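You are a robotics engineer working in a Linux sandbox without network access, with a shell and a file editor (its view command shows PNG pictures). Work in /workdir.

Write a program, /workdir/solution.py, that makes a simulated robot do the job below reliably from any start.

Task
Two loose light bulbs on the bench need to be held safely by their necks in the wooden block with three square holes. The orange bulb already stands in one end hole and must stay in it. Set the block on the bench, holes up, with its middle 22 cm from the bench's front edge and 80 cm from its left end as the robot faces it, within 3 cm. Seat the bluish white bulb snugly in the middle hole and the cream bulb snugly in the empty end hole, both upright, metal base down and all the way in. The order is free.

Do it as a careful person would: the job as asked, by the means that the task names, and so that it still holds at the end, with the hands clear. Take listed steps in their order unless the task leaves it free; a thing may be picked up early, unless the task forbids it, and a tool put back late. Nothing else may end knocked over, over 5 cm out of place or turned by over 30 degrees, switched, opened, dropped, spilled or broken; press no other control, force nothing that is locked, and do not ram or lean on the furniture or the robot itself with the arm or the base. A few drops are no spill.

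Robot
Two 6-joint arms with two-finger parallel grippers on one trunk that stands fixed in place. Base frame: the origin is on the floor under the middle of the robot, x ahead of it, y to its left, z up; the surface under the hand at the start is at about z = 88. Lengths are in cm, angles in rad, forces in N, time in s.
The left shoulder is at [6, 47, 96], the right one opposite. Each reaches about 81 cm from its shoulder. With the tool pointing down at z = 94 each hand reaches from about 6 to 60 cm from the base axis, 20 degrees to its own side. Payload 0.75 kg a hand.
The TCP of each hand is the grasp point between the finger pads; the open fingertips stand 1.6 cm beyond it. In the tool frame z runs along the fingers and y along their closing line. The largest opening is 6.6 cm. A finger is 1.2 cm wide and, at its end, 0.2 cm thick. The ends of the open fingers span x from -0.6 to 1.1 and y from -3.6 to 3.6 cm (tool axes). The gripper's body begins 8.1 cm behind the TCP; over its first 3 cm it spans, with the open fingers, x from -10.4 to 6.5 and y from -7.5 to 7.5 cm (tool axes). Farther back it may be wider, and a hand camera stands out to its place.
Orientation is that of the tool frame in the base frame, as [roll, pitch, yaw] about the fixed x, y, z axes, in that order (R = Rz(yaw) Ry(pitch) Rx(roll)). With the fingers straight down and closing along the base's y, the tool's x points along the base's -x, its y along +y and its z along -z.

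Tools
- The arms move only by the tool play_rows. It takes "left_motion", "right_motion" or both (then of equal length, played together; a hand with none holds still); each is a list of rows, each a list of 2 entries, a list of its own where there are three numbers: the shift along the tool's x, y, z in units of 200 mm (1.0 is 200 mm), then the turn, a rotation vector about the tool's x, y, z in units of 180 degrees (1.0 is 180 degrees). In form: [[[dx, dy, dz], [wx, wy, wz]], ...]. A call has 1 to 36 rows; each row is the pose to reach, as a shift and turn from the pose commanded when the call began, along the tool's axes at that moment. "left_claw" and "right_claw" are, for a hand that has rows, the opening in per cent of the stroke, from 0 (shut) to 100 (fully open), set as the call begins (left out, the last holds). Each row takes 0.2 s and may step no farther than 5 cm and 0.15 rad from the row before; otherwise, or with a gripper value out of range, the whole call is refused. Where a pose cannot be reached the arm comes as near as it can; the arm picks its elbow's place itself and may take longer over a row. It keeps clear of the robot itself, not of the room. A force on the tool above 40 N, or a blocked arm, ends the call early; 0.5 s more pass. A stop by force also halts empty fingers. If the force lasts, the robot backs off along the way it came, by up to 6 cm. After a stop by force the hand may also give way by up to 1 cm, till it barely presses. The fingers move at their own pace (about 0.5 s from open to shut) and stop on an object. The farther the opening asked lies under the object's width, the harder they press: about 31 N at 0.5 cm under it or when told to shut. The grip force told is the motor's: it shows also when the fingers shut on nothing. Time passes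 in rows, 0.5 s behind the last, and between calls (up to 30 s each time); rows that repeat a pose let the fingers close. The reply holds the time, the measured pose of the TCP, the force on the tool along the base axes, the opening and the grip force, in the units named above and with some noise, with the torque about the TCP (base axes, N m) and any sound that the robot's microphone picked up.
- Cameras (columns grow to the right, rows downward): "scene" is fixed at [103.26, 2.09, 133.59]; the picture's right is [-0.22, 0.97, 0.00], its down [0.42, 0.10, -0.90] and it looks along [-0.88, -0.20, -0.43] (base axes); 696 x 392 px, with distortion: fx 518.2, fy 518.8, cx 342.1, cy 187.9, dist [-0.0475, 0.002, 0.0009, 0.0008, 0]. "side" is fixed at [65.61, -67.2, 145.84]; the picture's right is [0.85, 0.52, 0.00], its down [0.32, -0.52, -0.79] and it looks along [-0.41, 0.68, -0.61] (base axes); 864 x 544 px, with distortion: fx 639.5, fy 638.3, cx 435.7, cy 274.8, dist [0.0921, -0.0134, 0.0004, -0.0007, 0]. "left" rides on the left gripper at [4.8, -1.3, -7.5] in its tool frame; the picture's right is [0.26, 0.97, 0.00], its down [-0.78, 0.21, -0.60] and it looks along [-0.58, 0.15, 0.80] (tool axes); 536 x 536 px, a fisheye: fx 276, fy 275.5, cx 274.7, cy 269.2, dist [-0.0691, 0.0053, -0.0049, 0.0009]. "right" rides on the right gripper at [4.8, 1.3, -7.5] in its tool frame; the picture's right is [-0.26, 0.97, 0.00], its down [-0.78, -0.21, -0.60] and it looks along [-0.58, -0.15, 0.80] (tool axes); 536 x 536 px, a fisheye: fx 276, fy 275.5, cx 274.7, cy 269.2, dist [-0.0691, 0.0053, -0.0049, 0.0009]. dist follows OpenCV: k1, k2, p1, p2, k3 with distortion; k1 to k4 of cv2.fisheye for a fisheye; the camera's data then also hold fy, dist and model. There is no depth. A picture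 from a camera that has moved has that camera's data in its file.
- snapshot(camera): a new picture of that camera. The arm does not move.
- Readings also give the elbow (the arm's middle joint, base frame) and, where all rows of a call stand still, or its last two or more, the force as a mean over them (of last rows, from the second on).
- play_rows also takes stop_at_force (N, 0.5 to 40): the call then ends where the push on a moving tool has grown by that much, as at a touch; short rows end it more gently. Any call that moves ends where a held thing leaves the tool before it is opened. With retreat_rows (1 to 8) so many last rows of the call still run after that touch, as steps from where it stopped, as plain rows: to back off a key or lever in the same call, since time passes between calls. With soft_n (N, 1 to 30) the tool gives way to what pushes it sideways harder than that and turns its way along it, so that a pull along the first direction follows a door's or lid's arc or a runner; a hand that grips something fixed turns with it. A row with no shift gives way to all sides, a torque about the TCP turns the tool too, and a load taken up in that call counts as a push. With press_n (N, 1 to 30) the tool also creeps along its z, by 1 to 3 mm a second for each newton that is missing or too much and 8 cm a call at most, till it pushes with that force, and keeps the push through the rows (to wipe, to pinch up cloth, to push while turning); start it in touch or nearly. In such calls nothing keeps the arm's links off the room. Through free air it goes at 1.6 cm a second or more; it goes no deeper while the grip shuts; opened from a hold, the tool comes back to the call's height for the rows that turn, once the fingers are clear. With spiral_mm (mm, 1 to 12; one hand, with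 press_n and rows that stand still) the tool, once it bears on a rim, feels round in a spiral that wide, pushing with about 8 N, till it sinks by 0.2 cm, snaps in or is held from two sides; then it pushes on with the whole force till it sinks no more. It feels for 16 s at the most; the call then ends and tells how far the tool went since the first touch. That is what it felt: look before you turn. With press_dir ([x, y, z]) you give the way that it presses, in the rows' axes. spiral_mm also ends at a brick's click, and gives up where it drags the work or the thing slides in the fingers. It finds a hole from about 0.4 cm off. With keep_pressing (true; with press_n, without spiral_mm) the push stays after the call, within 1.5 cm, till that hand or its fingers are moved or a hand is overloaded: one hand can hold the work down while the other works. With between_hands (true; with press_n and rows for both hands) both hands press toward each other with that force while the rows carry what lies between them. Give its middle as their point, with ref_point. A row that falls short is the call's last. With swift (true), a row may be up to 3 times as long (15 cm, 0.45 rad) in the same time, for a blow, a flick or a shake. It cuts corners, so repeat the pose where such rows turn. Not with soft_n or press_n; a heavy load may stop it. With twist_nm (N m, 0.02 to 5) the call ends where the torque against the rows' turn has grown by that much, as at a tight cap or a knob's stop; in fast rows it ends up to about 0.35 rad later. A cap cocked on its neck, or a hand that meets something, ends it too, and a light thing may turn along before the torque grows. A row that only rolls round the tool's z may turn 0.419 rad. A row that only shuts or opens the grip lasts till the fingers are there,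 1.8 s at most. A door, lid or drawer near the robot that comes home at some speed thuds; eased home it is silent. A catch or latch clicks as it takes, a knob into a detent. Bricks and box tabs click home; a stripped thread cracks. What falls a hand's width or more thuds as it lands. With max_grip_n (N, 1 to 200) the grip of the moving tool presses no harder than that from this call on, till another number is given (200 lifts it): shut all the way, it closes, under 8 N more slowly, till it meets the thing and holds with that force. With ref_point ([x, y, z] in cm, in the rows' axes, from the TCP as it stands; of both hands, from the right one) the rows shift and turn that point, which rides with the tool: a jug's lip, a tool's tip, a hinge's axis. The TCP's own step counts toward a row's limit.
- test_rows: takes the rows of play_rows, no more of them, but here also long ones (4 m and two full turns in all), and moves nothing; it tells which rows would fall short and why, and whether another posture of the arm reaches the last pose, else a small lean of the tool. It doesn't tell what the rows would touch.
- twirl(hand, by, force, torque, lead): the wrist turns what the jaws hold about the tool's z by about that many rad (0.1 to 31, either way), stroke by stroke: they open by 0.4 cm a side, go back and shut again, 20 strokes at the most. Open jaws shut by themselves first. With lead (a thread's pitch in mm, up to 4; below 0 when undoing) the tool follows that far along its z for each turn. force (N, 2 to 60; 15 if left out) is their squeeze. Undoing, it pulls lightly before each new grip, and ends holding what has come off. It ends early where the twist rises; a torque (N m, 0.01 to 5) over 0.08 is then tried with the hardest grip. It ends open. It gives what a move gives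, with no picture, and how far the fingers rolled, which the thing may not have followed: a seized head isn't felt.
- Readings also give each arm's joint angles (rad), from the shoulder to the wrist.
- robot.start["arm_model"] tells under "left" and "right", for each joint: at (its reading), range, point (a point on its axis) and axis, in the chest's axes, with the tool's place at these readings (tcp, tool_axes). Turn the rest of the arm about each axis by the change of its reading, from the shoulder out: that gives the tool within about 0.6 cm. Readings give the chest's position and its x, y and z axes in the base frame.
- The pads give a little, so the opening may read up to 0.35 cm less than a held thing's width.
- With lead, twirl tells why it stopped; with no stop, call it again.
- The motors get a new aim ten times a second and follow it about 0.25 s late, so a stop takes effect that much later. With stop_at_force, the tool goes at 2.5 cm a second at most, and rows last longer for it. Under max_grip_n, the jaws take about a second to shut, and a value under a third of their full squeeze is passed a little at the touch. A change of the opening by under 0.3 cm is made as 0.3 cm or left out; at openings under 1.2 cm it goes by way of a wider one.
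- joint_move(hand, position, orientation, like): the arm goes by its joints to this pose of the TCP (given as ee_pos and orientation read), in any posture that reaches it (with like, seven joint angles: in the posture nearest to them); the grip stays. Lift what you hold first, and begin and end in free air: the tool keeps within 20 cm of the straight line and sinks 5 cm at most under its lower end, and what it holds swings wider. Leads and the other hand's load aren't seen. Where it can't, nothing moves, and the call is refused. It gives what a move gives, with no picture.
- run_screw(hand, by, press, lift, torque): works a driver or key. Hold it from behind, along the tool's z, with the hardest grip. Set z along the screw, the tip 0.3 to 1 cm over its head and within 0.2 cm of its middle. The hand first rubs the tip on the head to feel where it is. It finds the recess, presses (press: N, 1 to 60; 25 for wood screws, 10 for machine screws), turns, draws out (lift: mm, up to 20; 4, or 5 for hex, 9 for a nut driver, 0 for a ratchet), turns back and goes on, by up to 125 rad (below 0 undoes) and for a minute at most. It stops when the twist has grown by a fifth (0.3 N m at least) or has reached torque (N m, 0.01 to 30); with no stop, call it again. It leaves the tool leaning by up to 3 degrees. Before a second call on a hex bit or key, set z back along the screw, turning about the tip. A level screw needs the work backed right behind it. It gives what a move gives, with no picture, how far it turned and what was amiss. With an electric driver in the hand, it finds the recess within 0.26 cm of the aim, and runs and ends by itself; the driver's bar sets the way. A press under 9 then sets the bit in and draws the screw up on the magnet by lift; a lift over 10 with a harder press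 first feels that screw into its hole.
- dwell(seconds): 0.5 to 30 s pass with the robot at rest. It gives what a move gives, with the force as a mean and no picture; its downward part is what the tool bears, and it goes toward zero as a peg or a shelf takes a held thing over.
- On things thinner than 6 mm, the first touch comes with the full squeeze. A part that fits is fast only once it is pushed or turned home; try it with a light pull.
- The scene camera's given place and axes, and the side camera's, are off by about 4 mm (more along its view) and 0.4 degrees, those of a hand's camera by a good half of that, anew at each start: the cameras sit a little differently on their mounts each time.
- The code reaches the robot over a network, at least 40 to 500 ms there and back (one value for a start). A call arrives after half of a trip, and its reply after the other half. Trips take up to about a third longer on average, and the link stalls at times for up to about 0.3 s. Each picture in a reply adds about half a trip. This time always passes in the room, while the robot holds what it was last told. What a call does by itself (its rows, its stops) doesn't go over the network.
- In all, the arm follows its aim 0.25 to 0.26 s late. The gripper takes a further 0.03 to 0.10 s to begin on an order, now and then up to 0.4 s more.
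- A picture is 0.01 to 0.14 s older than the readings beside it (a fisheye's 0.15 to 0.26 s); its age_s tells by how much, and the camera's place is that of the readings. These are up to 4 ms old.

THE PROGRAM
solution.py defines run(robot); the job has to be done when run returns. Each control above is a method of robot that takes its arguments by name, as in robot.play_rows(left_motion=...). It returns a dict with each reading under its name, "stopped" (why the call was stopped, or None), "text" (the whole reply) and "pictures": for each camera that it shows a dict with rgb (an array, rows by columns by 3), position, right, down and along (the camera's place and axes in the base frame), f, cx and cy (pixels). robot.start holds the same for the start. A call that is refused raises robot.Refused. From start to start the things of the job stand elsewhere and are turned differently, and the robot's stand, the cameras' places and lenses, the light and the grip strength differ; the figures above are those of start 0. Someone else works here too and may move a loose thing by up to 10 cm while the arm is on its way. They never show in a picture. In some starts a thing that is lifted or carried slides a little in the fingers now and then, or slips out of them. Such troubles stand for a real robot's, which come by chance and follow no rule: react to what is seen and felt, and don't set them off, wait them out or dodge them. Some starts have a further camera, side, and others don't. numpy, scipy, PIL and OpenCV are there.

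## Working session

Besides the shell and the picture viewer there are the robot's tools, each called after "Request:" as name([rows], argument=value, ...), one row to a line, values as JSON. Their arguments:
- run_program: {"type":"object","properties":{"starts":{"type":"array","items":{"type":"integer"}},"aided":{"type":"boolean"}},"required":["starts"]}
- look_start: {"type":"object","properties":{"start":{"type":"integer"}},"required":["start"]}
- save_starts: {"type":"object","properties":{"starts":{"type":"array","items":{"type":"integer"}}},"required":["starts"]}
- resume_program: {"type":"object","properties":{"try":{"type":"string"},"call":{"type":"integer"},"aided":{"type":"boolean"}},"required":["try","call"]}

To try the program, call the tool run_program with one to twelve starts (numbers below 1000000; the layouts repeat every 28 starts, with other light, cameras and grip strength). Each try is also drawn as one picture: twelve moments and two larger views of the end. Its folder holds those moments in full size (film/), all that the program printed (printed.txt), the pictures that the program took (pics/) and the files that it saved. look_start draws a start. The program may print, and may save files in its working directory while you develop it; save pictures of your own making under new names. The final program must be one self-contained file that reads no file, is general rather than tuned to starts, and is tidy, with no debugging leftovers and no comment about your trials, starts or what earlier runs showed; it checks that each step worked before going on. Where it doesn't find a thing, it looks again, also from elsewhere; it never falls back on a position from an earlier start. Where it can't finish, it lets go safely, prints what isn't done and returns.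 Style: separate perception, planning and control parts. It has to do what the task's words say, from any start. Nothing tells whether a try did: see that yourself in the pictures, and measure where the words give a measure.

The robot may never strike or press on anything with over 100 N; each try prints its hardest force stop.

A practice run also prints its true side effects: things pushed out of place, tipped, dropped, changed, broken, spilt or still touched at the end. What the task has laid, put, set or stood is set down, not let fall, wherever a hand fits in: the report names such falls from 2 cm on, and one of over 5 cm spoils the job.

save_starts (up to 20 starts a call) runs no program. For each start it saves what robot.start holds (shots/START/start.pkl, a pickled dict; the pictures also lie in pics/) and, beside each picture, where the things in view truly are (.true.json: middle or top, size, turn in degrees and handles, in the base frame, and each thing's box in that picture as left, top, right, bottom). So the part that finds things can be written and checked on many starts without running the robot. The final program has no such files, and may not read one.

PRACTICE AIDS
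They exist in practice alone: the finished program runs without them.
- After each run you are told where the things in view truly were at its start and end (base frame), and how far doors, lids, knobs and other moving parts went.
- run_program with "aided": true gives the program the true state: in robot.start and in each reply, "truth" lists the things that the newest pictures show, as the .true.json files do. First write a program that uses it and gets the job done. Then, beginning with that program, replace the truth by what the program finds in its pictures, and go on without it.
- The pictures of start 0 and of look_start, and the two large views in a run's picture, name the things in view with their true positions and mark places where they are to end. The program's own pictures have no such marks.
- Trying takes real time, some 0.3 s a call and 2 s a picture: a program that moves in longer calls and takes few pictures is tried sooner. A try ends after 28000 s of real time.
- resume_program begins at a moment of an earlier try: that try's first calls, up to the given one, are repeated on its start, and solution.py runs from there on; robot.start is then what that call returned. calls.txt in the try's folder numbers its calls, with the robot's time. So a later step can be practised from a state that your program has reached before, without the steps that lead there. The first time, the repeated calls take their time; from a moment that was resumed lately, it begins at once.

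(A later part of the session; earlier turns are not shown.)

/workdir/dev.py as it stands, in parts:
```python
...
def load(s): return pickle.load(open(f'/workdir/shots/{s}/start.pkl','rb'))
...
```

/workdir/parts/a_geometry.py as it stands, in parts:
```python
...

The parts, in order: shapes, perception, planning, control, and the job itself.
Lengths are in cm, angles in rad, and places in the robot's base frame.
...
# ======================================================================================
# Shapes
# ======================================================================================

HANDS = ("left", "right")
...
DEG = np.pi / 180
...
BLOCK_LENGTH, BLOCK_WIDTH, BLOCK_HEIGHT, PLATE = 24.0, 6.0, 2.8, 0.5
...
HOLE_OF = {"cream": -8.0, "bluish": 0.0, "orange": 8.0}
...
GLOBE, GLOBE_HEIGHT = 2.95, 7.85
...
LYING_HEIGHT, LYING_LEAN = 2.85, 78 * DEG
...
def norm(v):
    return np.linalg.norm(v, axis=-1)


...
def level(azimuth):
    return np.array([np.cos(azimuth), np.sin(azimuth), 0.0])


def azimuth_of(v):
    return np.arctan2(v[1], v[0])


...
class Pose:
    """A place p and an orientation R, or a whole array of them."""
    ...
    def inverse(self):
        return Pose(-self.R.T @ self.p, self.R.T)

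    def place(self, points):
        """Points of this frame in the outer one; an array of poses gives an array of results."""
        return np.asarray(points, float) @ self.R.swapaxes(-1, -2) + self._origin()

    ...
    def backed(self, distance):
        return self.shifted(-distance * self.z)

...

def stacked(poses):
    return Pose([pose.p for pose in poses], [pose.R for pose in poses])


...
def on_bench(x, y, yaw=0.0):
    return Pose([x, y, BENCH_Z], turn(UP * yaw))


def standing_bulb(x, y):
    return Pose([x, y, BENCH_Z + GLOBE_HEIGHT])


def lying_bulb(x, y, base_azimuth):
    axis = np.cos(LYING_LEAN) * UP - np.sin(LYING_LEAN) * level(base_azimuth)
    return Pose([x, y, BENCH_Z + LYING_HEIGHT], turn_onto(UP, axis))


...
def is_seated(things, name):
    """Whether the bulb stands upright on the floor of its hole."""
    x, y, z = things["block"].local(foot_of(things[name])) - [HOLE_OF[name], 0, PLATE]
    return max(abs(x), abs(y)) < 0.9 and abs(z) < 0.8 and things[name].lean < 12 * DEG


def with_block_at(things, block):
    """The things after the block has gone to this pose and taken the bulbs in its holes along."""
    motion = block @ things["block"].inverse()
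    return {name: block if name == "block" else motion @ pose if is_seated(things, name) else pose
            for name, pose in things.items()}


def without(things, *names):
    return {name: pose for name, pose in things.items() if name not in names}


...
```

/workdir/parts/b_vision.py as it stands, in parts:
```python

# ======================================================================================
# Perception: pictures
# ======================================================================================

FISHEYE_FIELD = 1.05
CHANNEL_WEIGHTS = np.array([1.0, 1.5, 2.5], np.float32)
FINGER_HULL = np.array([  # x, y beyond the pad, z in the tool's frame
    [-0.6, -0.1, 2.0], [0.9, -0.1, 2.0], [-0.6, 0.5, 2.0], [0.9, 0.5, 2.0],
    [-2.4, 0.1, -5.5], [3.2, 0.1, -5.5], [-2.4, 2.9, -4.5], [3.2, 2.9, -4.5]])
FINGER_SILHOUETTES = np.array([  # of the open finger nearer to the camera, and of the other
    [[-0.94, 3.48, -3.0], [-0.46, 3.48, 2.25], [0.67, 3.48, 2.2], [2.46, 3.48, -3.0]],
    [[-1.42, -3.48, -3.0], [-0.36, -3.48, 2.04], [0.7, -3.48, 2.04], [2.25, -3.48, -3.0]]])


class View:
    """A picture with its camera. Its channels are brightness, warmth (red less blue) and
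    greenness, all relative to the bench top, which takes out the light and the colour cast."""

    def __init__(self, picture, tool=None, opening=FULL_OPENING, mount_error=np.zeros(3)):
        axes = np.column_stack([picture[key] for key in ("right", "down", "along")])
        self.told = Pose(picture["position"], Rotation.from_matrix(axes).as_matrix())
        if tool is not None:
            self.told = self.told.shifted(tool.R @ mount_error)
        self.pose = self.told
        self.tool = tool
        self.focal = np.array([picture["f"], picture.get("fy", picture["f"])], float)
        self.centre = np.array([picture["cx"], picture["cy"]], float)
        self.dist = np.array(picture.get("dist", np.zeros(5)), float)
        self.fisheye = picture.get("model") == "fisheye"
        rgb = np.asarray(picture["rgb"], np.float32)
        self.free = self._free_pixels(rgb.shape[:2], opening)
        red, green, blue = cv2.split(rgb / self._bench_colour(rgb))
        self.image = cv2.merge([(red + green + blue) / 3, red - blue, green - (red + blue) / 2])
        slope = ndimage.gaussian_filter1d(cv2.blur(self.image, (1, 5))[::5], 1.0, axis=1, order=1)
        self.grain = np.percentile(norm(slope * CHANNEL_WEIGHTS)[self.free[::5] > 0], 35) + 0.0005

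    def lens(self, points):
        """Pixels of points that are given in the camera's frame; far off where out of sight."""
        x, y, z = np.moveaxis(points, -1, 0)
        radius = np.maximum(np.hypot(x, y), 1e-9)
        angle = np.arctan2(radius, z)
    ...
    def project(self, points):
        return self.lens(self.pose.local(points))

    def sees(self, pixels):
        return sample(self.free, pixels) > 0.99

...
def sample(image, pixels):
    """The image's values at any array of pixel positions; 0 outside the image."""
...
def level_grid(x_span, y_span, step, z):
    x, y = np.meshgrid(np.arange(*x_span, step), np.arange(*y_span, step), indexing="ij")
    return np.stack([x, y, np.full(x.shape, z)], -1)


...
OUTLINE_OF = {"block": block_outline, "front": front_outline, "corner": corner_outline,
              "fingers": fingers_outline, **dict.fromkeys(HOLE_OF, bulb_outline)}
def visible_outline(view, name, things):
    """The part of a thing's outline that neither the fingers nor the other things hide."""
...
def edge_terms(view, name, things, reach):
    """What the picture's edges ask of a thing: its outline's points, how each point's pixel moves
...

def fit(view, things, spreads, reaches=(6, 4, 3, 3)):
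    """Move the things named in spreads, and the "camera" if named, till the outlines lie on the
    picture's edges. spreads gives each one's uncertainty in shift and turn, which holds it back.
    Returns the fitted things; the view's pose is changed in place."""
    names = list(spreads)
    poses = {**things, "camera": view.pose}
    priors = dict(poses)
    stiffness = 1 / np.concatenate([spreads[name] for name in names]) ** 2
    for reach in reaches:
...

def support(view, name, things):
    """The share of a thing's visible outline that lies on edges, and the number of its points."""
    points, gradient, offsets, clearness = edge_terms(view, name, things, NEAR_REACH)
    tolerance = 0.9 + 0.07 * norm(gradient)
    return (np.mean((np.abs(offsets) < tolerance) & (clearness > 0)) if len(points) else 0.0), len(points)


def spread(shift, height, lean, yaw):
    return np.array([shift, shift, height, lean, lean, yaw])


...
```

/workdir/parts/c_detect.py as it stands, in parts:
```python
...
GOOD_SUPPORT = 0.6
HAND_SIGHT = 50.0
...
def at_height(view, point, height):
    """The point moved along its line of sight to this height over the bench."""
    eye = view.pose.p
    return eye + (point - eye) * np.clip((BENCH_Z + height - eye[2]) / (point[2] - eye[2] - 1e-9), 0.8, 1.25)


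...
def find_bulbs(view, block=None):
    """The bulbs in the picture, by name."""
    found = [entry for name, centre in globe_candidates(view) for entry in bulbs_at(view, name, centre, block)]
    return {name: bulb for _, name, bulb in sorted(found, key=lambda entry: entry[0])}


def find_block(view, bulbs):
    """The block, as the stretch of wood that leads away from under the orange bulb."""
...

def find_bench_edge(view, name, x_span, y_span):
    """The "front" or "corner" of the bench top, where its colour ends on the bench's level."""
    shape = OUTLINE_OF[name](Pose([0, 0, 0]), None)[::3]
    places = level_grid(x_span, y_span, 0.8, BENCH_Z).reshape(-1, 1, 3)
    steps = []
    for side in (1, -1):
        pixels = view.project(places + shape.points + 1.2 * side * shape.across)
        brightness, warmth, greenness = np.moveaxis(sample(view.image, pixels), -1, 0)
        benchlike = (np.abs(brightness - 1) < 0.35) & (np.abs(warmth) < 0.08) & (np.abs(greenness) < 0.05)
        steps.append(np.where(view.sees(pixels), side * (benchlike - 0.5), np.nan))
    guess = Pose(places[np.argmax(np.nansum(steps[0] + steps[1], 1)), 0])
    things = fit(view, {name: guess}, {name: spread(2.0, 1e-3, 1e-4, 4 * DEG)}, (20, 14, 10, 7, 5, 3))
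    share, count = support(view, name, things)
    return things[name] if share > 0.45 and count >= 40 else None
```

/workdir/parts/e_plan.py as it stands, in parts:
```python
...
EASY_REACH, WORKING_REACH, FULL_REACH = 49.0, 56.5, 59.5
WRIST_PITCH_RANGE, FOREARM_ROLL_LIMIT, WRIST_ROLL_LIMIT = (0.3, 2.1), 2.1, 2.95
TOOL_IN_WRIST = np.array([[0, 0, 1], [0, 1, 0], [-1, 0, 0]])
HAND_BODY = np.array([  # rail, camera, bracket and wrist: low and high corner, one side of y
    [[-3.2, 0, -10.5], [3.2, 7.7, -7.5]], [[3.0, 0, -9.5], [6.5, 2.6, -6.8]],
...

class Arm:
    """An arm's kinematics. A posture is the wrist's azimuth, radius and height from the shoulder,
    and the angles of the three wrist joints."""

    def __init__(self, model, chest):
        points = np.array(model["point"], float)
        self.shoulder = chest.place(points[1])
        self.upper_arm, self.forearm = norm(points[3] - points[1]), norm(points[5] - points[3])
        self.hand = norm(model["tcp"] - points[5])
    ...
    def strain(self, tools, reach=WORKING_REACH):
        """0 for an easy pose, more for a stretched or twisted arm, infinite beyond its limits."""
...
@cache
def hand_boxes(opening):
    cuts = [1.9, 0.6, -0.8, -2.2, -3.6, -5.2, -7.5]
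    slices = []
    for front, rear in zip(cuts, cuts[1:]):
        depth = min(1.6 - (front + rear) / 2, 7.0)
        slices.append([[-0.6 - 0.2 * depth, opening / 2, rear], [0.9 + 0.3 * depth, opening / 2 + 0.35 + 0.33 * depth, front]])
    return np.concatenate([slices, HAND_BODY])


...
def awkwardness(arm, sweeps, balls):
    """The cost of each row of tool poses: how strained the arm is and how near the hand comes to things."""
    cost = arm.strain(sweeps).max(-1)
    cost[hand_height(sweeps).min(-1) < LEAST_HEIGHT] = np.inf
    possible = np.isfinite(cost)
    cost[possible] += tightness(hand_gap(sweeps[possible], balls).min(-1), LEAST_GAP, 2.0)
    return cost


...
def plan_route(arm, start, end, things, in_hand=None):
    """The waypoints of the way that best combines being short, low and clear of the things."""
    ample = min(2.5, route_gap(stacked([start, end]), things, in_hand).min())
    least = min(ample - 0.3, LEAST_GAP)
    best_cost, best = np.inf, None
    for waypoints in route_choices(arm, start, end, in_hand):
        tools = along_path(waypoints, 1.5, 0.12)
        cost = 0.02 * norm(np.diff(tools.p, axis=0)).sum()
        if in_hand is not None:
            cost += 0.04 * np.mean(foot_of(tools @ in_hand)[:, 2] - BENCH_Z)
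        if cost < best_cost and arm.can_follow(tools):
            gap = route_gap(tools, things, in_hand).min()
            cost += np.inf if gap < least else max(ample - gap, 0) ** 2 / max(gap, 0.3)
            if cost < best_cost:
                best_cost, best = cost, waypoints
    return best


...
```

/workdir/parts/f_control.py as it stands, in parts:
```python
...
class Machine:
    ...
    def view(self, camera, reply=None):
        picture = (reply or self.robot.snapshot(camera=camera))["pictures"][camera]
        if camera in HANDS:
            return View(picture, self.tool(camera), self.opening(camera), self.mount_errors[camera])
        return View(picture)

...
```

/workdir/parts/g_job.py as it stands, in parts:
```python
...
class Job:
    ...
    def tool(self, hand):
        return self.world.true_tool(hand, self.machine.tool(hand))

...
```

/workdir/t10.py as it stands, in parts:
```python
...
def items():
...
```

```bash
cd /workdir; cp -r parts parts_v1; python3 - <<'E'
p='/workdir/parts/a_geometry.py'; s=open(p).read()
s=s.replace("# Shapes\n","# Geometry: poses and the shapes of the things\n").replace("in order: shapes,","in order: geometry,")
s=s.replace('''def stacked(poses):''','''def lever(arm):
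    """The matrix that turns a body's small shift and turn into those of a point so far along it."""
    return np.block([[np.eye(3), np.cross(np.eye(3), arm).T], [np.zeros((3, 3)), np.eye(3)]])


def stacked(poses):''')
s+='''

# ======================================================================================
# Geometry: the arms
# ======================================================================================

TOOL_IN_WRIST = np.array([[0, 0, 1], [0, 1, 0], [-1, 0, 0]])


def pointing(azimuth, tilt):
    """The tool's orientation with level jaws, the fingers tilted from straight down towards an
    azimuth and the camera under them."""
    angles = np.stack(np.broadcast_arrays(azimuth, np.pi - tilt), -1)
    return Rotation.from_euler("ZY", angles.reshape(-1, 2)).as_matrix().reshape(angles.shape[:-1] + (3, 3))


def opposite_angle(a, b, c):
    """The angle of a triangle that lies opposite its side c."""
    return np.arccos(np.clip((a ** 2 + b ** 2 - c ** 2) / (2 * a * b), -1, 1))


class Arm:
    """An arm's kinematics. A posture is the arm's azimuth, the upper arm's rise, the elbow's inner
    angle, the forearm's roll, and the wrist's pitch and roll."""

    def __init__(self, model, chest):
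        points = np.array(model["point"], float)
        self.shoulder = chest.place(points[1])
        self.upper_arm, self.forearm = norm(points[3] - points[1]), norm(points[5] - points[3])
        self.hand = norm(model["tcp"] - points[5])

    def wrists(self, tools):
        """The wrist's places, from the shoulder."""
        return tools.backed(self.hand).p - self.shoulder

    def postures(self, tools):
        x, y, z = self.wrists(tools).reshape(-1, 3).T
        span = norm(np.column_stack([x, y, z]))
        azimuth, elbow = np.arctan2(y, x), opposite_angle(self.upper_arm, self.forearm, span)
        rise = np.arcsin(z / span) + opposite_angle(self.upper_arm, span, self.forearm)
        forearm = Rotation.from_euler("ZY", np.column_stack([azimuth, np.pi - rise - elbow])).as_matrix()
        m = forearm.swapaxes(1, 2) @ tools.R.reshape(-1, 3, 3) @ TOOL_IN_WRIST.T
        angles = [azimuth, rise, elbow, np.arctan2(m[:, 1, 0], -m[:, 2, 0]),
                  np.arccos(np.clip(m[:, 0, 0], -1, 1)), np.arctan2(m[:, 0, 1], m[:, 0, 2])]
        return np.column_stack(angles).reshape(tools.p.shape[:-1] + (6,))

    def tools(self, postures):
        azimuth, rise, elbow = np.moveaxis(postures[..., :3], -1, 0)
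        upper_arm, forearm = (Rotation.from_euler("ZY", np.stack([azimuth, dip], -1)).as_matrix()
                              for dip in (-rise, np.pi - rise - elbow))
        wrist = self.shoulder + self.upper_arm * upper_arm[..., 0] + self.forearm * forearm[..., 0]
        joints = Rotation.from_euler("XYX", postures[..., 3:]).as_matrix()
        return Pose(wrist, forearm @ joints @ TOOL_IN_WRIST).backed(-self.hand)

    def jacobian(self, tool):
        """How the tool shifts and turns with each joint."""
        posture = self.postures(tool)
        return np.column_stack([self.tools(posture + step) - self.tools(posture) for step in 1e-4 * np.eye(6)]) / 1e-4
'''
open(p,'w').write(s)

p='/workdir/parts/e_plan.py'; s=open(p).read()
old=s[s.index("class Arm:"):s.index("@cache\ndef hand_boxes")]
new='''def strain(arm, tools, reach=WORKING_REACH):
    """0 for an easy pose, more for a stretched or twisted arm, infinite beyond its limits."""
    wrists = arm.wrists(tools)
    forearm_roll, pitch, wrist_roll = np.moveaxis(arm.postures(tools)[..., 3:], -1, 0)
    possible = ((norm(wrists) < reach) & (norm(wrists[..., :2]) > 13)
                & (WRIST_PITCH_RANGE[0] < pitch) & (pitch < WRIST_PITCH_RANGE[1])
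                & (np.abs(forearm_roll) < FOREARM_ROLL_LIMIT) & (np.abs(wrist_roll) < WRIST_ROLL_LIMIT))
    return np.where(possible, (np.maximum(norm(wrists) - EASY_REACH, 0) / 7) ** 2 + 0.1 * forearm_roll ** 2
                    + 0.03 * wrist_roll ** 2 + 2 * np.maximum(0.6 - pitch, 0), np.inf)


def can_follow(arm, tools):
    """Whether the arm can go along these close poses without a joint flipping over."""
    reach = max(FULL_REACH, norm(arm.wrists(tools[0])) + 0.3)
    smooth = np.all(np.abs(np.diff(arm.postures(tools)[:, 3:], axis=0)) < 0.7)
    return smooth and np.all(np.isfinite(strain(arm, tools, reach))[3:])


'''
s=s.replace(old,new).replace("arm.strain(","strain(arm, ").replace("arm.can_follow(tools)","can_follow(arm, tools)")
s=s.replace("TOOL_IN_WRIST = np.array([[0, 0, 1], [0, 1, 0], [-1, 0, 0]])\n","")
open(p,'w').write(s)

p='/workdir/parts/b_vision.py'; s=open(p).read()
old=s[s.index("def fit(view"):s.index("def support(")]
new='''def edge_equations(view, things, names, reach):
    """Linear equations for the shifts and turns of the named things, and of the "camera" if named,
    that bring the outlines onto the edges: their rows, right sides and weights."""
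    poses = {**things, "camera": view.pose}
    equations = []
    for name in (name for name in names if name != "camera"):
        points, gradient, offsets, clearness = edge_terms(view, name, things, reach)
        rows = np.zeros((len(points), len(names), 6))
        for moved, sign in ((name, 1), ("camera", -1)):
            if moved in names:
                rows[:, names.index(moved)] = sign * np.hstack([gradient, np.cross(points - poses[moved].p, gradient)])
        equations.append((rows.reshape(len(points), 6 * len(names)), offsets, clearness / (1.2 + 0.3 * reach) ** 2))
    return [np.concatenate(column) for column in zip(*equations)]


def fit(view, things, spreads, reaches, shared=0):
    """Move the things named in spreads, and the "camera" if named, till the outlines lie on the
    picture's edges. Each is held back by its own spread in shift and turn, and by a covariance that
    they share. Returns the fitted things; the view's pose is changed in place."""
    names = list(spreads)
    priors = {**things, "camera": view.pose}
    poses = dict(priors)
    stiffness = np.linalg.inv(np.diag(np.concatenate(list(spreads.values())) ** 2) + shared)
    for reach in reaches:
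        rows, offsets, weights = edge_equations(view, without(poses, "camera"), names, reach)
        drift = np.concatenate([poses[name] - priors[name] for name in names])
        step = np.zeros(len(drift))
        for tolerance in (reach, reach * 0.5, reach * 0.35, reach * 0.35):
            weighted = rows.T * weights / (1 + ((offsets - rows @ step) / tolerance) ** 2)
            step = np.linalg.solve(weighted @ rows + stiffness, weighted @ offsets - stiffness @ drift)
        for name, change in zip(names, step.reshape(-1, 6)):
            poses[name] = poses[name] + change
        view.pose = poses["camera"]
    return without(poses, "camera")


'''
s=s.replace(old,new)
open(p,'w').write(s)

p='/workdir/parts/c_detect.py'; s=open(p).read()
old=s[s.index("def find_bench_edge"):]
new='''def benchlike(view, points):
    """1 at the points where the picture has the bench top's colour, -1 where not, 0 where it ends."""
    pixels = view.project(points)
    brightness, warmth, greenness = np.moveaxis(sample(view.image, pixels), -1, 0)
    alike = (np.abs(brightness - 1) < 0.35) & (np.abs(warmth) < 0.08) & (np.abs(greenness) < 0.05)
    return view.sees(pixels) * (2.0 * alike - 1)


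def find_bench_edge(view, name, near):
    """The "front" or "corner" of the bench top near a point, where its colour ends on its level.
    Things on the bench leave some of that colour beyond them; the true corner leaves none."""
    shape = OUTLINE_OF[name](Pose([0, 0, 0]), None)[::3]
    beyond = level_grid((1, 22), (2, 14), 2.0, 0).reshape(-1, 3)[:None if name == "corner" else 0]
    places = near + level_grid((-24, 24), (-24, 24) if name == "corner" else (0, 0.1), 0.8, 0).reshape(-1, 1, 3)
    inside, outside = (benchlike(view, places + shape.points + side * shape.across) for side in (1.2, -1.2))
    stray = np.maximum(benchlike(view, places + beyond), 0).sum(1)
    guess = Pose(places[np.argmax(((inside - outside) * np.abs(inside * outside)).sum(1) - 2 * stray), 0])
    things = fit(view, {name: guess}, {name: spread(2.0, 1e-3, 1e-4, 4 * DEG)}, (20, 14, 10, 7, 5, 3))
    share, count = support(view, name, things)
    runs_on = np.sum(benchlike(view, things[name].place(beyond)) > 0) > 3
    return things[name] if share > 0.45 and count >= 40 and not runs_on else None
'''
s=s.replace(old,new)
open(p,'w').write(s)

open('/workdir/parts/d_world.py','w').write('''

# ======================================================================================
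# Perception: keeping track of the things and of the hands' true places
# ======================================================================================

THINGS, BENCH_EDGES = ("block", *HOLE_OF), ("front", "corner")
SHORT_SEARCH, LONG_SEARCH = (8, 5, 3, 3), (30, 20, 13, 9, 6, 4, 3, 3)
CLEAR_SUPPORT = 0.85
JOINT_ERRORS = np.array([2.0, 0.7, 0.9, 3.2, 2.4, 3.2]) * DEG
HAND_FLEX = spread(0.22, 0.28, 0.5 * DEG, 0.5 * DEG)
CAMERA_MOUNTING = spread(0.5, 0.5, 0.4 * DEG, 0.4 * DEG)
PICTURE_NOISE = spread(0.05, 0.05, 0.06 * DEG, 0.06 * DEG)
ROUGH, TOUCHED, UNTOUCHED = (np.diag(spread(doubt, 0, 0, 5 * DEG * doubt) ** 2) for doubt in (2.5, 0.7, 0.04))


def at_rest(name, pose, block):
    """The nearest pose in which the thing can rest, and the play that it has there."""
    x, y, _ = pose.p
    if name not in HOLE_OF:
        return on_bench(x, y, pose.yaw), spread(0.02 if name == "block" else 0.15, 0.02, 0.1 * DEG, 0.2 * DEG)
    if abs(pose.lean - LYING_LEAN) < 14 * DEG:
        return lying_bulb(x, y, azimuth_of(-pose.z)), spread(0.15, 0.25, 3 * DEG, 6 * DEG)
    if pose.lean > 10 * DEG:
        return pose, spread(0.4, 0.4, 8 * DEG, 8 * DEG)
    for seat in () if block is None else (seated_bulb(block, hole) for hole in HOLE_OF):
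        if norm(seat.p[:2] - (x, y)) < 2.6:
            return seat, spread(0.25, 0.15, 1.5 * DEG, 1e-3)
    return standing_bulb(x, y), spread(0.04, 0.04, 0.2 * DEG, 1e-3)


def joint_doubt(arm):
    """The covariance of the joints' errors, which leave the fingertips nearly right in an easy posture."""
    covariance = np.diag(JOINT_ERRORS ** 2)
    shift = arm.jacobian(Pose(arm.shoulder + [45, 0, 0], pointing(0, 0)))[:3] @ np.sqrt(covariance)
    return np.sqrt(covariance) @ np.linalg.inv(np.eye(6) + shift.T @ shift / 0.45 ** 2) @ np.sqrt(covariance)


class Belief:
    """The joint covariance of named errors of six numbers each; pick selects one of them."""

    def __init__(self, names, covariance=0):
        size = 6 * len(names)
        self.pick = dict(zip(names, np.eye(size).reshape(-1, 6, size)))
        self.covariance = np.zeros((size, size)) + covariance

    def loosened(self, name, fresh, keep=0):
        """The belief after an error has kept only a share of itself and got a fresh part."""
        pick = self.pick[name]
        fade = np.eye(len(pick.T)) - (1 - keep) * pick.T @ pick
        return Belief(self.pick, fade @ self.covariance @ fade + pick.T @ fresh @ pick)


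@dataclass
class Sighting:
    """A picture's account of the things and its "camera": what was expected and what was fitted, and
    for each thing in view the supported share of its outline and the number of its points."""
    belief: Belief
    expected: dict
    fitted: dict
    shares: dict

    @property
    def seen(self):
        return [name for name, (share, _) in self.shares.items() if share >= GOOD_SUPPORT]

    @property
    def merit(self):
        return sum(count * max(share - 0.45, 0) for share, count in self.shares.values())


class World:
    """A Kalman filter for the places of the things and the errors of the joints, hands and cameras."""

    def __init__(self, arms, fixed_cameras):
        self.arms, self.things, self.edges = arms, {}, {}
        self.missing, self.grip = set(THINGS), None
        doubts = {**{("joints", hand): joint_doubt(arm) for hand, arm in arms.items()},
                  **dict.fromkeys(HANDS, np.diag(HAND_FLEX ** 2)),
                  **dict.fromkeys(fixed_cameras, np.diag(CAMERA_MOUNTING ** 2))}
        self.errors = {name: np.zeros(6) for name in doubts}
        self.belief = Belief([*doubts, *THINGS, *BENCH_EDGES])
        for name, doubt in doubts.items():
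            self.belief = self.belief.loosened(name, doubt)
        self.looked_from = {}

    def true_tool(self, hand, told):
        arm = self.arms[hand]
        return arm.tools(arm.postures(told) + self.errors["joints", hand]) + self.errors[hand]

    def told_tool(self, hand, true):
        arm = self.arms[hand]
        return arm.tools(arm.postures(true + -self.errors[hand]) - self.errors["joints", hand])

    def carry(self, told):
        """Move the held thing along with the hand."""
        name = self.grip.name
        pose = self.true_tool(self.grip.hand, told) @ self.grip.in_hand
        self.things = (with_block_at(self.things, on_bench(*pose.p[:2], pose.yaw)) if name == "block"
                       else {**self.things, name: pose})
        self.belief = self.belief.loosened(name, TOUCHED)

    def release(self):
        """Take it that the held thing has come to rest."""
        self.grip = None
        self._adopt(self.things)

    def aim(self, view, camera):
        """Give a view the pose that its camera is believed to have."""
        view.pose = (self.true_tool(camera, view.tool) @ view.tool.inverse() @ view.told if camera in HANDS
                     else view.told + self.errors[camera])

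    def update(self, view, camera, edges=None):
        """Take in a picture, with any edges of the bench found in it; returns the names that it shows."""
        self._let_time_pass(view, camera)
        sighting = self._track(view, camera, edges or {})
        unclear = (self.missing | set(sighting.shares)) & set(THINGS) - {*sighting.seen, self._held_bulb()}
        found = self._detect(view, sighting.fitted, unclear) if unclear else {}
        if found:
            sighting = max(sighting, self._track(view, camera, {**found, **(edges or {})}), key=lambda s: s.merit)
        seen = set(sighting.seen)
        if seen:
            self._take_in(view, camera, sighting)
        if camera in HANDS:
            self.missing |= {name for name, (share, count) in sighting.shares.items()
                             if name in THINGS and share < 0.35 and count >= 60}
        if self.grip and self.grip.hand == camera:
            seen |= self._measure_grip(view, seen)
        self.missing -= seen
        return seen

    def _held_bulb(self):
        return self.grip.name if self.grip and self.grip.name in HOLE_OF else None

    def _let_time_pass(self, view, camera):
        """A hand flexes anew as it moves, and a thing may have crept."""
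        if camera in HANDS:
            step = view.tool - self.looked_from.get(camera, view.tool)
            keep = 0.95 * np.exp(-norm(step[:3]) / 40 - norm(step[3:]) / 1.5)
            self.errors[camera] = keep * self.errors[camera]
            self.belief = self.belief.loosened(camera, (1 - keep ** 2) * np.diag(HAND_FLEX ** 2), keep)
            self.looked_from[camera] = view.tool
        for name in self.things:
            self.belief = self.belief.loosened(name, UNTOUCHED, keep=1)

    def _linear_model(self, view, camera, poses, names):
        """How the camera's and the named things' poses depend on the errors, and their own spreads."""
        pick = self.belief.pick
        rows, spreads = [pick[camera]], {"camera": PICTURE_NOISE}
        if camera in HANDS:
            joints = self.arms[camera].jacobian(view.tool) @ pick["joints", camera]
            rows = [lever(view.told.p - view.tool.p) @ (joints + pick[camera])]
        for name in names:
            rides = name in HOLE_OF and "block" in poses and is_seated(poses, name)
            rows.append(lever(poses[name].p - poses["block"].p) @ pick["block"] if rides else pick[name])
            spreads[name] = at_rest(name, poses[name], poses.get("block"))[1]
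        return np.vstack(rows), spreads

    def _track(self, view, camera, found):
        """Fit the camera and the things in view together, searching ever wider till all fits well."""
        belief, things = self.belief, self._with(found)
        for name in found:
            belief = belief.loosened(name, ROUGH)
        self.aim(view, camera)
        expected = {**things, "camera": view.pose}

        def in_view(poses):
            return [name for name in without(poses, self._held_bulb())
                    if (not view.fisheye or norm(poses[name].p - view.pose.p) < HAND_SIGHT)
                    and len(visible_outline(view, name, poses).points) >= (50 if name == "block" else 28)]

        def attempt(names, reaches, slack):
            view.pose = expected["camera"]
            rows, spreads = self._linear_model(view, camera, things, names)
            spreads.update({name: spreads[name] + spread(slack, 0, 0, 5 * DEG * slack) for name in names})
            fitted = fit(view, things, spreads, reaches, rows @ belief.covariance @ rows.T) if names else things
            shares = {name: support(view, name, fitted) for name in in_view(fitted) if name in names}
            return Sighting(belief, expected, {**fitted, "camera": view.pose}, shares)

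        names, wide = in_view(things), LONG_SEARCH if view.fisheye else LONG_SEARCH[2:]
        best = attempt(names, SHORT_SEARCH, 0)
        for slack in (0, 1.0):
            if any(share < CLEAR_SUPPORT for share, _ in best.shares.values()):
                best = max(best, attempt(names, wide, slack), key=lambda sighting: sighting.merit)
        view.pose = best.fitted["camera"] if best.seen else expected["camera"]
        return best

    def _take_in(self, view, camera, sighting):
        """The filter's update. Where a picture is much likelier with one thing moved, it has been moved."""
        names = ["camera", *sighting.seen]
        view.pose = sighting.fitted["camera"]
        equations, offsets, weights = edge_equations(view, without(sighting.fitted, "camera"), names, 3)
        weighted = equations.T * weights / (1 + offsets ** 2)
        information = weighted @ equations
        drift = np.concatenate([sighting.fitted[name] - sighting.expected[name] for name in names])
        pull = information @ drift + weighted @ offsets
        rows, spreads = self._linear_model(view, camera, sighting.expected, sighting.seen)

        def explained(belief, surprise):
            covariance = rows @ belief.covariance @ rows.T + np.diag(np.concatenate(list(spreads.values())) ** 2)
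            gain = np.linalg.inv(np.eye(len(pull)) + information @ covariance)
            steps = covariance @ gain @ pull
            return (pull @ steps + np.linalg.slogdet(gain)[1]) / 2 - surprise, belief, gain, steps

        accounts = [explained(sighting.belief, 0)]
        accounts += [explained(sighting.belief.loosened(name, ROUGH), 5) for name in sighting.seen]
        _, belief, gain, steps = max(accounts, key=lambda account: account[0])
        link = belief.covariance @ rows.T
        change = dict(zip(belief.pick, (link @ gain @ pull).reshape(-1, 6)))
        self.belief = Belief(belief.pick, belief.covariance - link @ gain @ information @ link.T)
        self.errors = {name: error + change[name] for name, error in self.errors.items()}
        poses = {name: pose + change[name] for name, pose in {**self.things, **self.edges}.items()
                 if name in BENCH_EDGES or name == "block" or "block" not in self.things or not is_seated(self.things, name)}
        poses.update({name: sighting.expected[name] + step for name, step in zip(names, steps.reshape(-1, 6))})
        view.pose = poses.pop("camera")
        if camera in HANDS:
            self.errors[camera] = np.zeros(6)
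            self.errors[camera] = view.true_tool() - self.true_tool(camera, view.tool)
        self._adopt(poses)

    def _with(self, poses):
        """The things with some of them at new poses, all at rest but a held bulb."""
        things, poses = self.things, without(poses, self._held_bulb())
        if "block" in poses:
            block = at_rest("block", poses["block"], None)[0]
            things = with_block_at(things, block) if "block" in things else {**things, "block": block}
        return {**things, **{name: at_rest(name, pose, things.get("block"))[0] for name, pose in poses.items()}}

    def _adopt(self, poses):
        poses = self._with(poses)
        self.things = without(poses, *BENCH_EDGES)
        self.edges.update(without(poses, *THINGS))

    def _detect(self, view, things, unclear):
        bulbs = find_bulbs(view, None if "block" in unclear else things["block"])
        found = {name: pose if pose.lean > 10 * DEG else Pose(at_height(view, pose.p, GLOBE_HEIGHT + PLATE * (name == "orange")))
                 for name, pose in bulbs.items() if name in unclear}
        if "block" in unclear and "orange" in bulbs:
            block = find_block(view, bulbs)
            found.update({"block": block} if block else {})
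        return found

    def _measure_grip(self, view, seen):
        """Find how the held thing sits in the hand; returns its name if the picture shows that."""
        name, to_tool = self.grip.name, view.true_tool().inverse()
        if name == "block":
            self.grip.in_hand = to_tool @ self.things["block"]
            return set()
        camera, view.pose = view.pose, to_tool @ view.pose
        others = {other: to_tool @ self.things[other] for other in seen & {"block"}}
        best_share, best = GOOD_SUPPORT, None
        for slide, swing in itertools.product((0, 0.7, -0.7), np.array([0, 7, -7, 16, -16, 28, -28]) * DEG):
            guess = self.grip.in_hand + np.r_[-slide * self.grip.in_hand.z, 0, swing, 0]
            things = fit(view, {**others, name: guess}, {name: np.array([0.35, 0.15, 0.35, 2 * DEG, 4 * DEG, 2 * DEG])},
                         LONG_SEARCH[2:])
            share, count = support(view, name, things)
            if count >= 30 and share > best_share + 0.03:
                best_share, best = share, things[name]
            if best_share > CLEAR_SUPPORT:
                break
        view.pose = camera
        self.grip.in_hand = best or self.grip.in_hand
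        self.carry(view.tool)
        return {name} if best else set()
''')
E
python3 - <<'E'
exec(open('/workdir/dev.py').read())
st=load(0); arm=Arm(st['arm_model']['left'],Pose(st['chest position'],np.transpose(st['chest axes'])))
t=Pose([40,10,96],pointing(-0.3,0.7)); print(arm.tools(arm.postures(t))-t, arm.postures(t), arm.upper_arm,arm.forearm,arm.hand)
print(np.sqrt(np.diag(joint_doubt(arm)))/DEG); C=joint_doubt(arm); print((C/np.sqrt(np.outer(np.diag(C),np.diag(C)))).round(2))
r=np.array([1.,2,3]); w=np.array([.01,.02,-.01]); print((lever(r)@np.r_[0,0,0,w])[:3],np.cross(w,r))
E
```

```text
[ 0.00000000e+00  3.55271368e-15  0.00000000e+00  3.10190458e-17
  7.02128459e-17 -1.30131489e-16] [-0.99156536  1.15138878  1.55530509  0.70323451  0.68840641 -1.14422718] 30.58492112136306 30.004356350370188 19.981564002850224
[1.20146007 0.52278125 0.70943895 2.66115429 1.34726895 3.2       ]
[[ 1.    0.    0.   -0.89 -0.    0.  ]
 [ 0.    1.   -0.53 -0.   -0.28  0.  ]
 [ 0.   -0.53  1.   -0.    0.54  0.  ]
 [-0.89 -0.   -0.    1.    0.    0.  ]
 [-0.   -0.28  0.54  0.    1.    0.  ]
 [ 0.    0.    0.    0.    0.    1.  ]]
[ 0.08 -0.04  0.  ] [ 0.08 -0.04  0.  ]
```

```bash
cd /workdir; ls; wc -l parts/*.py; cat build.sh; cat parts/a_geometry.py
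```

```text
build.sh
calib0.py
common.py
ctl.py
ctl2.py
ctl3.py
ctl4.py
dbg1.py
dev.py
explib.py
fake.py
geo1.py
geo2.py
geo3.py
hand_err.py
hand_err2.py
mont.py
parts
parts_v1
pics
reg.py
replay.py
runs
shots
show.py
solution.py
start0
survey.py
t1.py
t10.py
t11.py
t12.py
t13.py
t14.py
t15.py
t16.py
t2.py
t3.py
t4.py
t5.py
t6.py
t7.py
t8.py
t9.py
tile.py
tmp
  307 parts/a_geometry.py
  378 parts/b_vision.py
  172 parts/c_detect.py
  264 parts/d_world.py
  324 parts/e_plan.py
   74 parts/f_control.py
  299 parts/g_job.py
   77 parts/zz_debug.py
 1895 total
#!/bin/sh
cd /workdir
if [ "$1" = final ]; then cat parts/[a-z]_*.py > solution.py; else cat parts/[a-z]_*.py parts/zz_debug.py > solution.py; fi
python3 -c "import ast;ast.parse(open('/workdir/solution.py').read())" && wc -l solution.py
"""Seat two light bulbs in a wooden block and set the block at its place on the bench.

The parts, in order: geometry, perception, planning, control, and the job itself.
Lengths are in cm, angles in rad, and places in the robot's base frame.
"""
import heapq
import itertools
from contextlib import suppress
from dataclasses import dataclass
from functools import cache, partial

import cv2
import numpy as np
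from scipy import ndimage
from scipy.spatial.transform import Rotation

# ======================================================================================
# Geometry: poses and the shapes of the things
# ======================================================================================

HANDS = ("left", "right")
UP = np.array([0.0, 0.0, 1.0])
DEG = np.pi / 180
BENCH_Z = 88.0
FULL_OPENING = 6.6

# The block's frame lies under its middle, x along its length towards the orange bulb.
BLOCK_LENGTH, BLOCK_WIDTH, BLOCK_HEIGHT, PLATE = 24.0, 6.0, 2.8, 0.5
COLLAR, HOLE = 5.9, 3.1
HOLE_OF = {"cream": -8.0, "bluish": 0.0, "orange": 8.0}
BLOCK_BALLS = np.array([[x + a, b, 1.6, 1.3] for x in HOLE_OF.values()
                        for a in (-1.8, 0, 1.8) for b in (-1.8, 0, 1.8) if a or b])

# A bulb's frame lies in the centre of its globe, z pointing away from the metal base.
GLOBE, GLOBE_HEIGHT = 2.95, 7.85
BASE_RADIUS, BASE_LENGTH, FOOT_RADIUS, FOOT_CHAMFER = 1.25, 2.66, 1.16, 0.12
PROFILE = np.array([  # height over the foot, radius
    [2.7, 1.25], [3.85, 1.48], [4.8, 1.86], [5.85, 2.37], [6.55, 2.7], [7.3, 2.92], [8.0, 3.02],
    [8.75, 2.87], [9.5, 2.61], [10.1, 2.11], [10.6, 1.5], [10.9, 0.76], [11.0, 0.0]])
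BULB_BALLS = np.array([[0, 0, z, radius] for z, radius in (
    (0, GLOBE), (-2.3, 2.15), (-3.7, 1.55), (-5.2, BASE_RADIUS), (-6.65, BASE_RADIUS))])
LYING_HEIGHT, LYING_LEAN = 2.85, 78 * DEG


def unit(v):
    v = np.asarray(v, float)
    return v / np.maximum(np.linalg.norm(v, axis=-1, keepdims=True), 1e-12)


def norm(v):
    return np.linalg.norm(v, axis=-1)


def turn(rotvec):
    return Rotation.from_rotvec(rotvec).as_matrix()


def rotvec(matrix):
    return Rotation.from_matrix(matrix).as_rotvec()


def turn_onto(a, b):
    """The shortest turn that takes the direction a onto b."""
    axis = np.cross(a, b)
    return turn(unit(axis) * np.arctan2(norm(axis), np.dot(a, b)))


def level(azimuth):
    return np.array([np.cos(azimuth), np.sin(azimuth), 0.0])


def azimuth_of(v):
    return np.arctan2(v[1], v[0])


def wrapped(angle):
    return (angle + np.pi) % (2 * np.pi) - np.pi


class Pose:
    """A place p and an orientation R, or a whole array of them."""

    def __init__(self, p, R=np.eye(3)):
        shape = np.broadcast_shapes(np.shape(p)[:-1], np.shape(R)[:-2])
        self.p = np.broadcast_to(np.asarray(p, float), shape + (3,)).copy()
        self.R = np.broadcast_to(np.asarray(R, float), shape + (3, 3)).copy()

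    def __getitem__(self, index):
        return Pose(self.p[index], self.R[index])

    def __matmul__(self, other):
        return Pose(self.p + (self.R @ other.p[..., None])[..., 0], self.R @ other.R)

    def __sub__(self, other):
        """The shift and the rotation vector that lead from other to self."""
        return np.concatenate([self.p - other.p, rotvec(self.R @ other.R.T)])

    def __add__(self, step):
        return Pose(self.p + step[..., :3], turn(step[..., 3:]) @ self.R)

    def inverse(self):
        return Pose(-self.R.T @ self.p, self.R.T)

    def place(self, points):
        """Points of this frame in the outer one; an array of poses gives an array of results."""
        return np.asarray(points, float) @ self.R.swapaxes(-1, -2) + self._origin()

    def local(self, points):
        return (np.asarray(points, float) - self._origin()) @ self.R

    def _origin(self):
        return self.p if self.p.ndim == 1 else self.p[..., None, :]

    def shifted(self, shift):
        return Pose(self.p + shift, self.R)

    def backed(self, distance):
        return self.shifted(-distance * self.z)

    @property
    def z(self):
        return self.R[..., 2]

    @property
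    def yaw(self):
        return azimuth_of(self.R[:, 0])

    @property
    def lean(self):
        return np.arccos(np.clip(self.R[2, 2], -1, 1))


def lever(arm):
    """The matrix that turns a body's small shift and turn into those of a point so far along it."""
    return np.block([[np.eye(3), np.cross(np.eye(3), arm).T], [np.zeros((3, 3)), np.eye(3)]])


def stacked(poses):
    return Pose([pose.p for pose in poses], [pose.R for pose in poses])


def joined(arrays):
    return Pose(np.concatenate([poses.p for poses in arrays]), np.concatenate([poses.R for poses in arrays]))


def along_path(waypoints, shift_step, turn_step):
    """An array of poses that lead through the waypoints in steps no longer than these."""
    legs = [waypoints[0][None]]
    for a, b in zip(waypoints, waypoints[1:]):
        step = b - a
        count = int(max(norm(step[:3]) / shift_step, norm(step[3:]) / turn_step)) + 1
        legs.append(a + np.outer(np.arange(1, count + 1) / count, step))
    return joined(legs)


def on_bench(x, y, yaw=0.0):
    return Pose([x, y, BENCH_Z], turn(UP * yaw))


def standing_bulb(x, y):
    return Pose([x, y, BENCH_Z + GLOBE_HEIGHT])


def lying_bulb(x, y, base_azimuth):
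    axis = np.cos(LYING_LEAN) * UP - np.sin(LYING_LEAN) * level(base_azimuth)
    return Pose([x, y, BENCH_Z + LYING_HEIGHT], turn_onto(UP, axis))


def seated_bulb(block, name):
    return Pose(block.place([HOLE_OF[name], 0, PLATE + GLOBE_HEIGHT]))


def foot_of(bulb):
    return bulb.p - GLOBE_HEIGHT * bulb.z


def is_seated(things, name):
    """Whether the bulb stands upright on the floor of its hole."""
    x, y, z = things["block"].local(foot_of(things[name])) - [HOLE_OF[name], 0, PLATE]
    return max(abs(x), abs(y)) < 0.9 and abs(z) < 0.8 and things[name].lean < 12 * DEG


def with_block_at(things, block):
    """The things after the block has gone to this pose and taken the bulbs in its holes along."""
    motion = block @ things["block"].inverse()
    return {name: block if name == "block" else motion @ pose if is_seated(things, name) else pose
            for name, pose in things.items()}


def without(things, *names):
    return {name: pose for name, pose in things.items() if name not in names}


def placed_balls(pose, balls):
    """Balls, as rows of x, y, z and radius, taken from the pose's frame to the outer one."""
    centres = pose.place(balls[:, :3])
    return np.concatenate([centres, np.broadcast_to(balls[:, 3:], centres.shape[:-1] + (1,))], -1)


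def bulb_balls(bulb):
    return placed_balls(bulb, BULB_BALLS)


def balls_of(things):
    """Balls that fill all these things."""
    return np.concatenate([np.zeros((0, 4))] + [
        placed_balls(pose, BLOCK_BALLS if name == "block" else BULB_BALLS) for name, pose in things.items()])


def block_boxes():
    """The plate and the bars of the collars, each as its low and high corner."""
    outer, inner = COLLAR / 2, HOLE / 2
    boxes = [[[-BLOCK_LENGTH / 2, -BLOCK_WIDTH / 2, 0], [BLOCK_LENGTH / 2, BLOCK_WIDTH / 2, PLATE]]]
    for x, (a, b) in itertools.product(HOLE_OF.values(), [(-outer, -inner), (inner, outer)]):
        boxes.append([[x + a, -outer, PLATE], [x + b, outer, BLOCK_HEIGHT]])
        boxes.append([[x - inner, a, PLATE], [x + inner, b, BLOCK_HEIGHT]])
    return np.array(boxes, float)


def block_edges(spacing=0.45):
    """Points on the block's sharp edges, and the edges' directions there."""
    def square(x, half_x, half_y, z):
        return [np.array([x + a * half_x, b * half_y, z])
                for a, b in ((-1, -1), (1, -1), (1, 1), (-1, 1))]

    loops = [square(0, BLOCK_LENGTH / 2, BLOCK_WIDTH / 2, z) for z in (0, PLATE)]
    lines = []
    for x in HOLE_OF.values():
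        loops += [square(x, side / 2, side / 2, BLOCK_HEIGHT) for side in (COLLAR, HOLE)]
        lines += [(top - (BLOCK_HEIGHT - PLATE) * UP, top) for top in loops[-2]]
    lines += [(loop[k - 1], loop[k]) for loop in loops for k in range(4)]
    points, directions = [], []
    for a, b in lines:
        count = int(norm(b - a) / spacing)
        points += list(np.linspace(a, b, count + 1)[1:-1])
        directions += [unit(b - a)] * (count - 1)
    return np.array(points), np.array(directions)


BLOCK_BOXES = block_boxes()
BLOCK_EDGES = block_edges()


@dataclass
class Grip:
    """A hand's hold on a thing, with the thing's pose in the tool's frame."""
    hand: str
    name: str
    in_hand: Pose


# ======================================================================================
# Geometry: the arms
# ======================================================================================

TOOL_IN_WRIST = np.array([[0, 0, 1], [0, 1, 0], [-1, 0, 0]])


def pointing(azimuth, tilt):
    """The tool's orientation with level jaws, the fingers tilted from straight down towards an
    azimuth and the camera under them."""
    angles = np.stack(np.broadcast_arrays(azimuth, np.pi - tilt), -1)
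    return Rotation.from_euler("ZY", angles.reshape(-1, 2)).as_matrix().reshape(angles.shape[:-1] + (3, 3))


def opposite_angle(a, b, c):
    """The angle of a triangle that lies opposite its side c."""
    return np.arccos(np.clip((a ** 2 + b ** 2 - c ** 2) / (2 * a * b), -1, 1))


class Arm:
    """An arm's kinematics. A posture is the arm's azimuth, the upper arm's rise, the elbow's inner
    angle, the forearm's roll, and the wrist's pitch and roll."""

    def __init__(self, model, chest):
        points = np.array(model["point"], float)
        self.shoulder = chest.place(points[1])
        self.upper_arm, self.forearm = norm(points[3] - points[1]), norm(points[5] - points[3])
        self.hand = norm(model["tcp"] - points[5])

    def wrists(self, tools):
        """The wrist's places, from the shoulder."""
        return tools.backed(self.hand).p - self.shoulder

    def postures(self, tools):
        x, y, z = self.wrists(tools).reshape(-1, 3).T
        span = norm(np.column_stack([x, y, z]))
        azimuth, elbow = np.arctan2(y, x), opposite_angle(self.upper_arm, self.forearm, span)
        rise = np.arcsin(z / span) + opposite_angle(self.upper_arm, span, self.forearm)
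        forearm = Rotation.from_euler("ZY", np.column_stack([azimuth, np.pi - rise - elbow])).as_matrix()
        m = forearm.swapaxes(1, 2) @ tools.R.reshape(-1, 3, 3) @ TOOL_IN_WRIST.T
        angles = [azimuth, rise, elbow, np.arctan2(m[:, 1, 0], -m[:, 2, 0]),
                  np.arccos(np.clip(m[:, 0, 0], -1, 1)), np.arctan2(m[:, 0, 1], m[:, 0, 2])]
        return np.column_stack(angles).reshape(tools.p.shape[:-1] + (6,))

    def tools(self, postures):
        azimuth, rise, elbow = np.moveaxis(postures[..., :3], -1, 0)
        upper_arm, forearm = (Rotation.from_euler("ZY", np.stack([azimuth, dip], -1)).as_matrix()
                              for dip in (-rise, np.pi - rise - elbow))
        wrist = self.shoulder + self.upper_arm * upper_arm[..., 0] + self.forearm * forearm[..., 0]
        joints = Rotation.from_euler("XYX", postures[..., 3:]).as_matrix()
        return Pose(wrist, forearm @ joints @ TOOL_IN_WRIST).backed(-self.hand)

    def jacobian(self, tool):
        """How the tool shifts and turns with each joint."""
        posture = self.postures(tool)
        return np.column_stack([self.tools(posture + step) - self.tools(posture) for step in 1e-4 * np.eye(6)]) / 1e-4
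```

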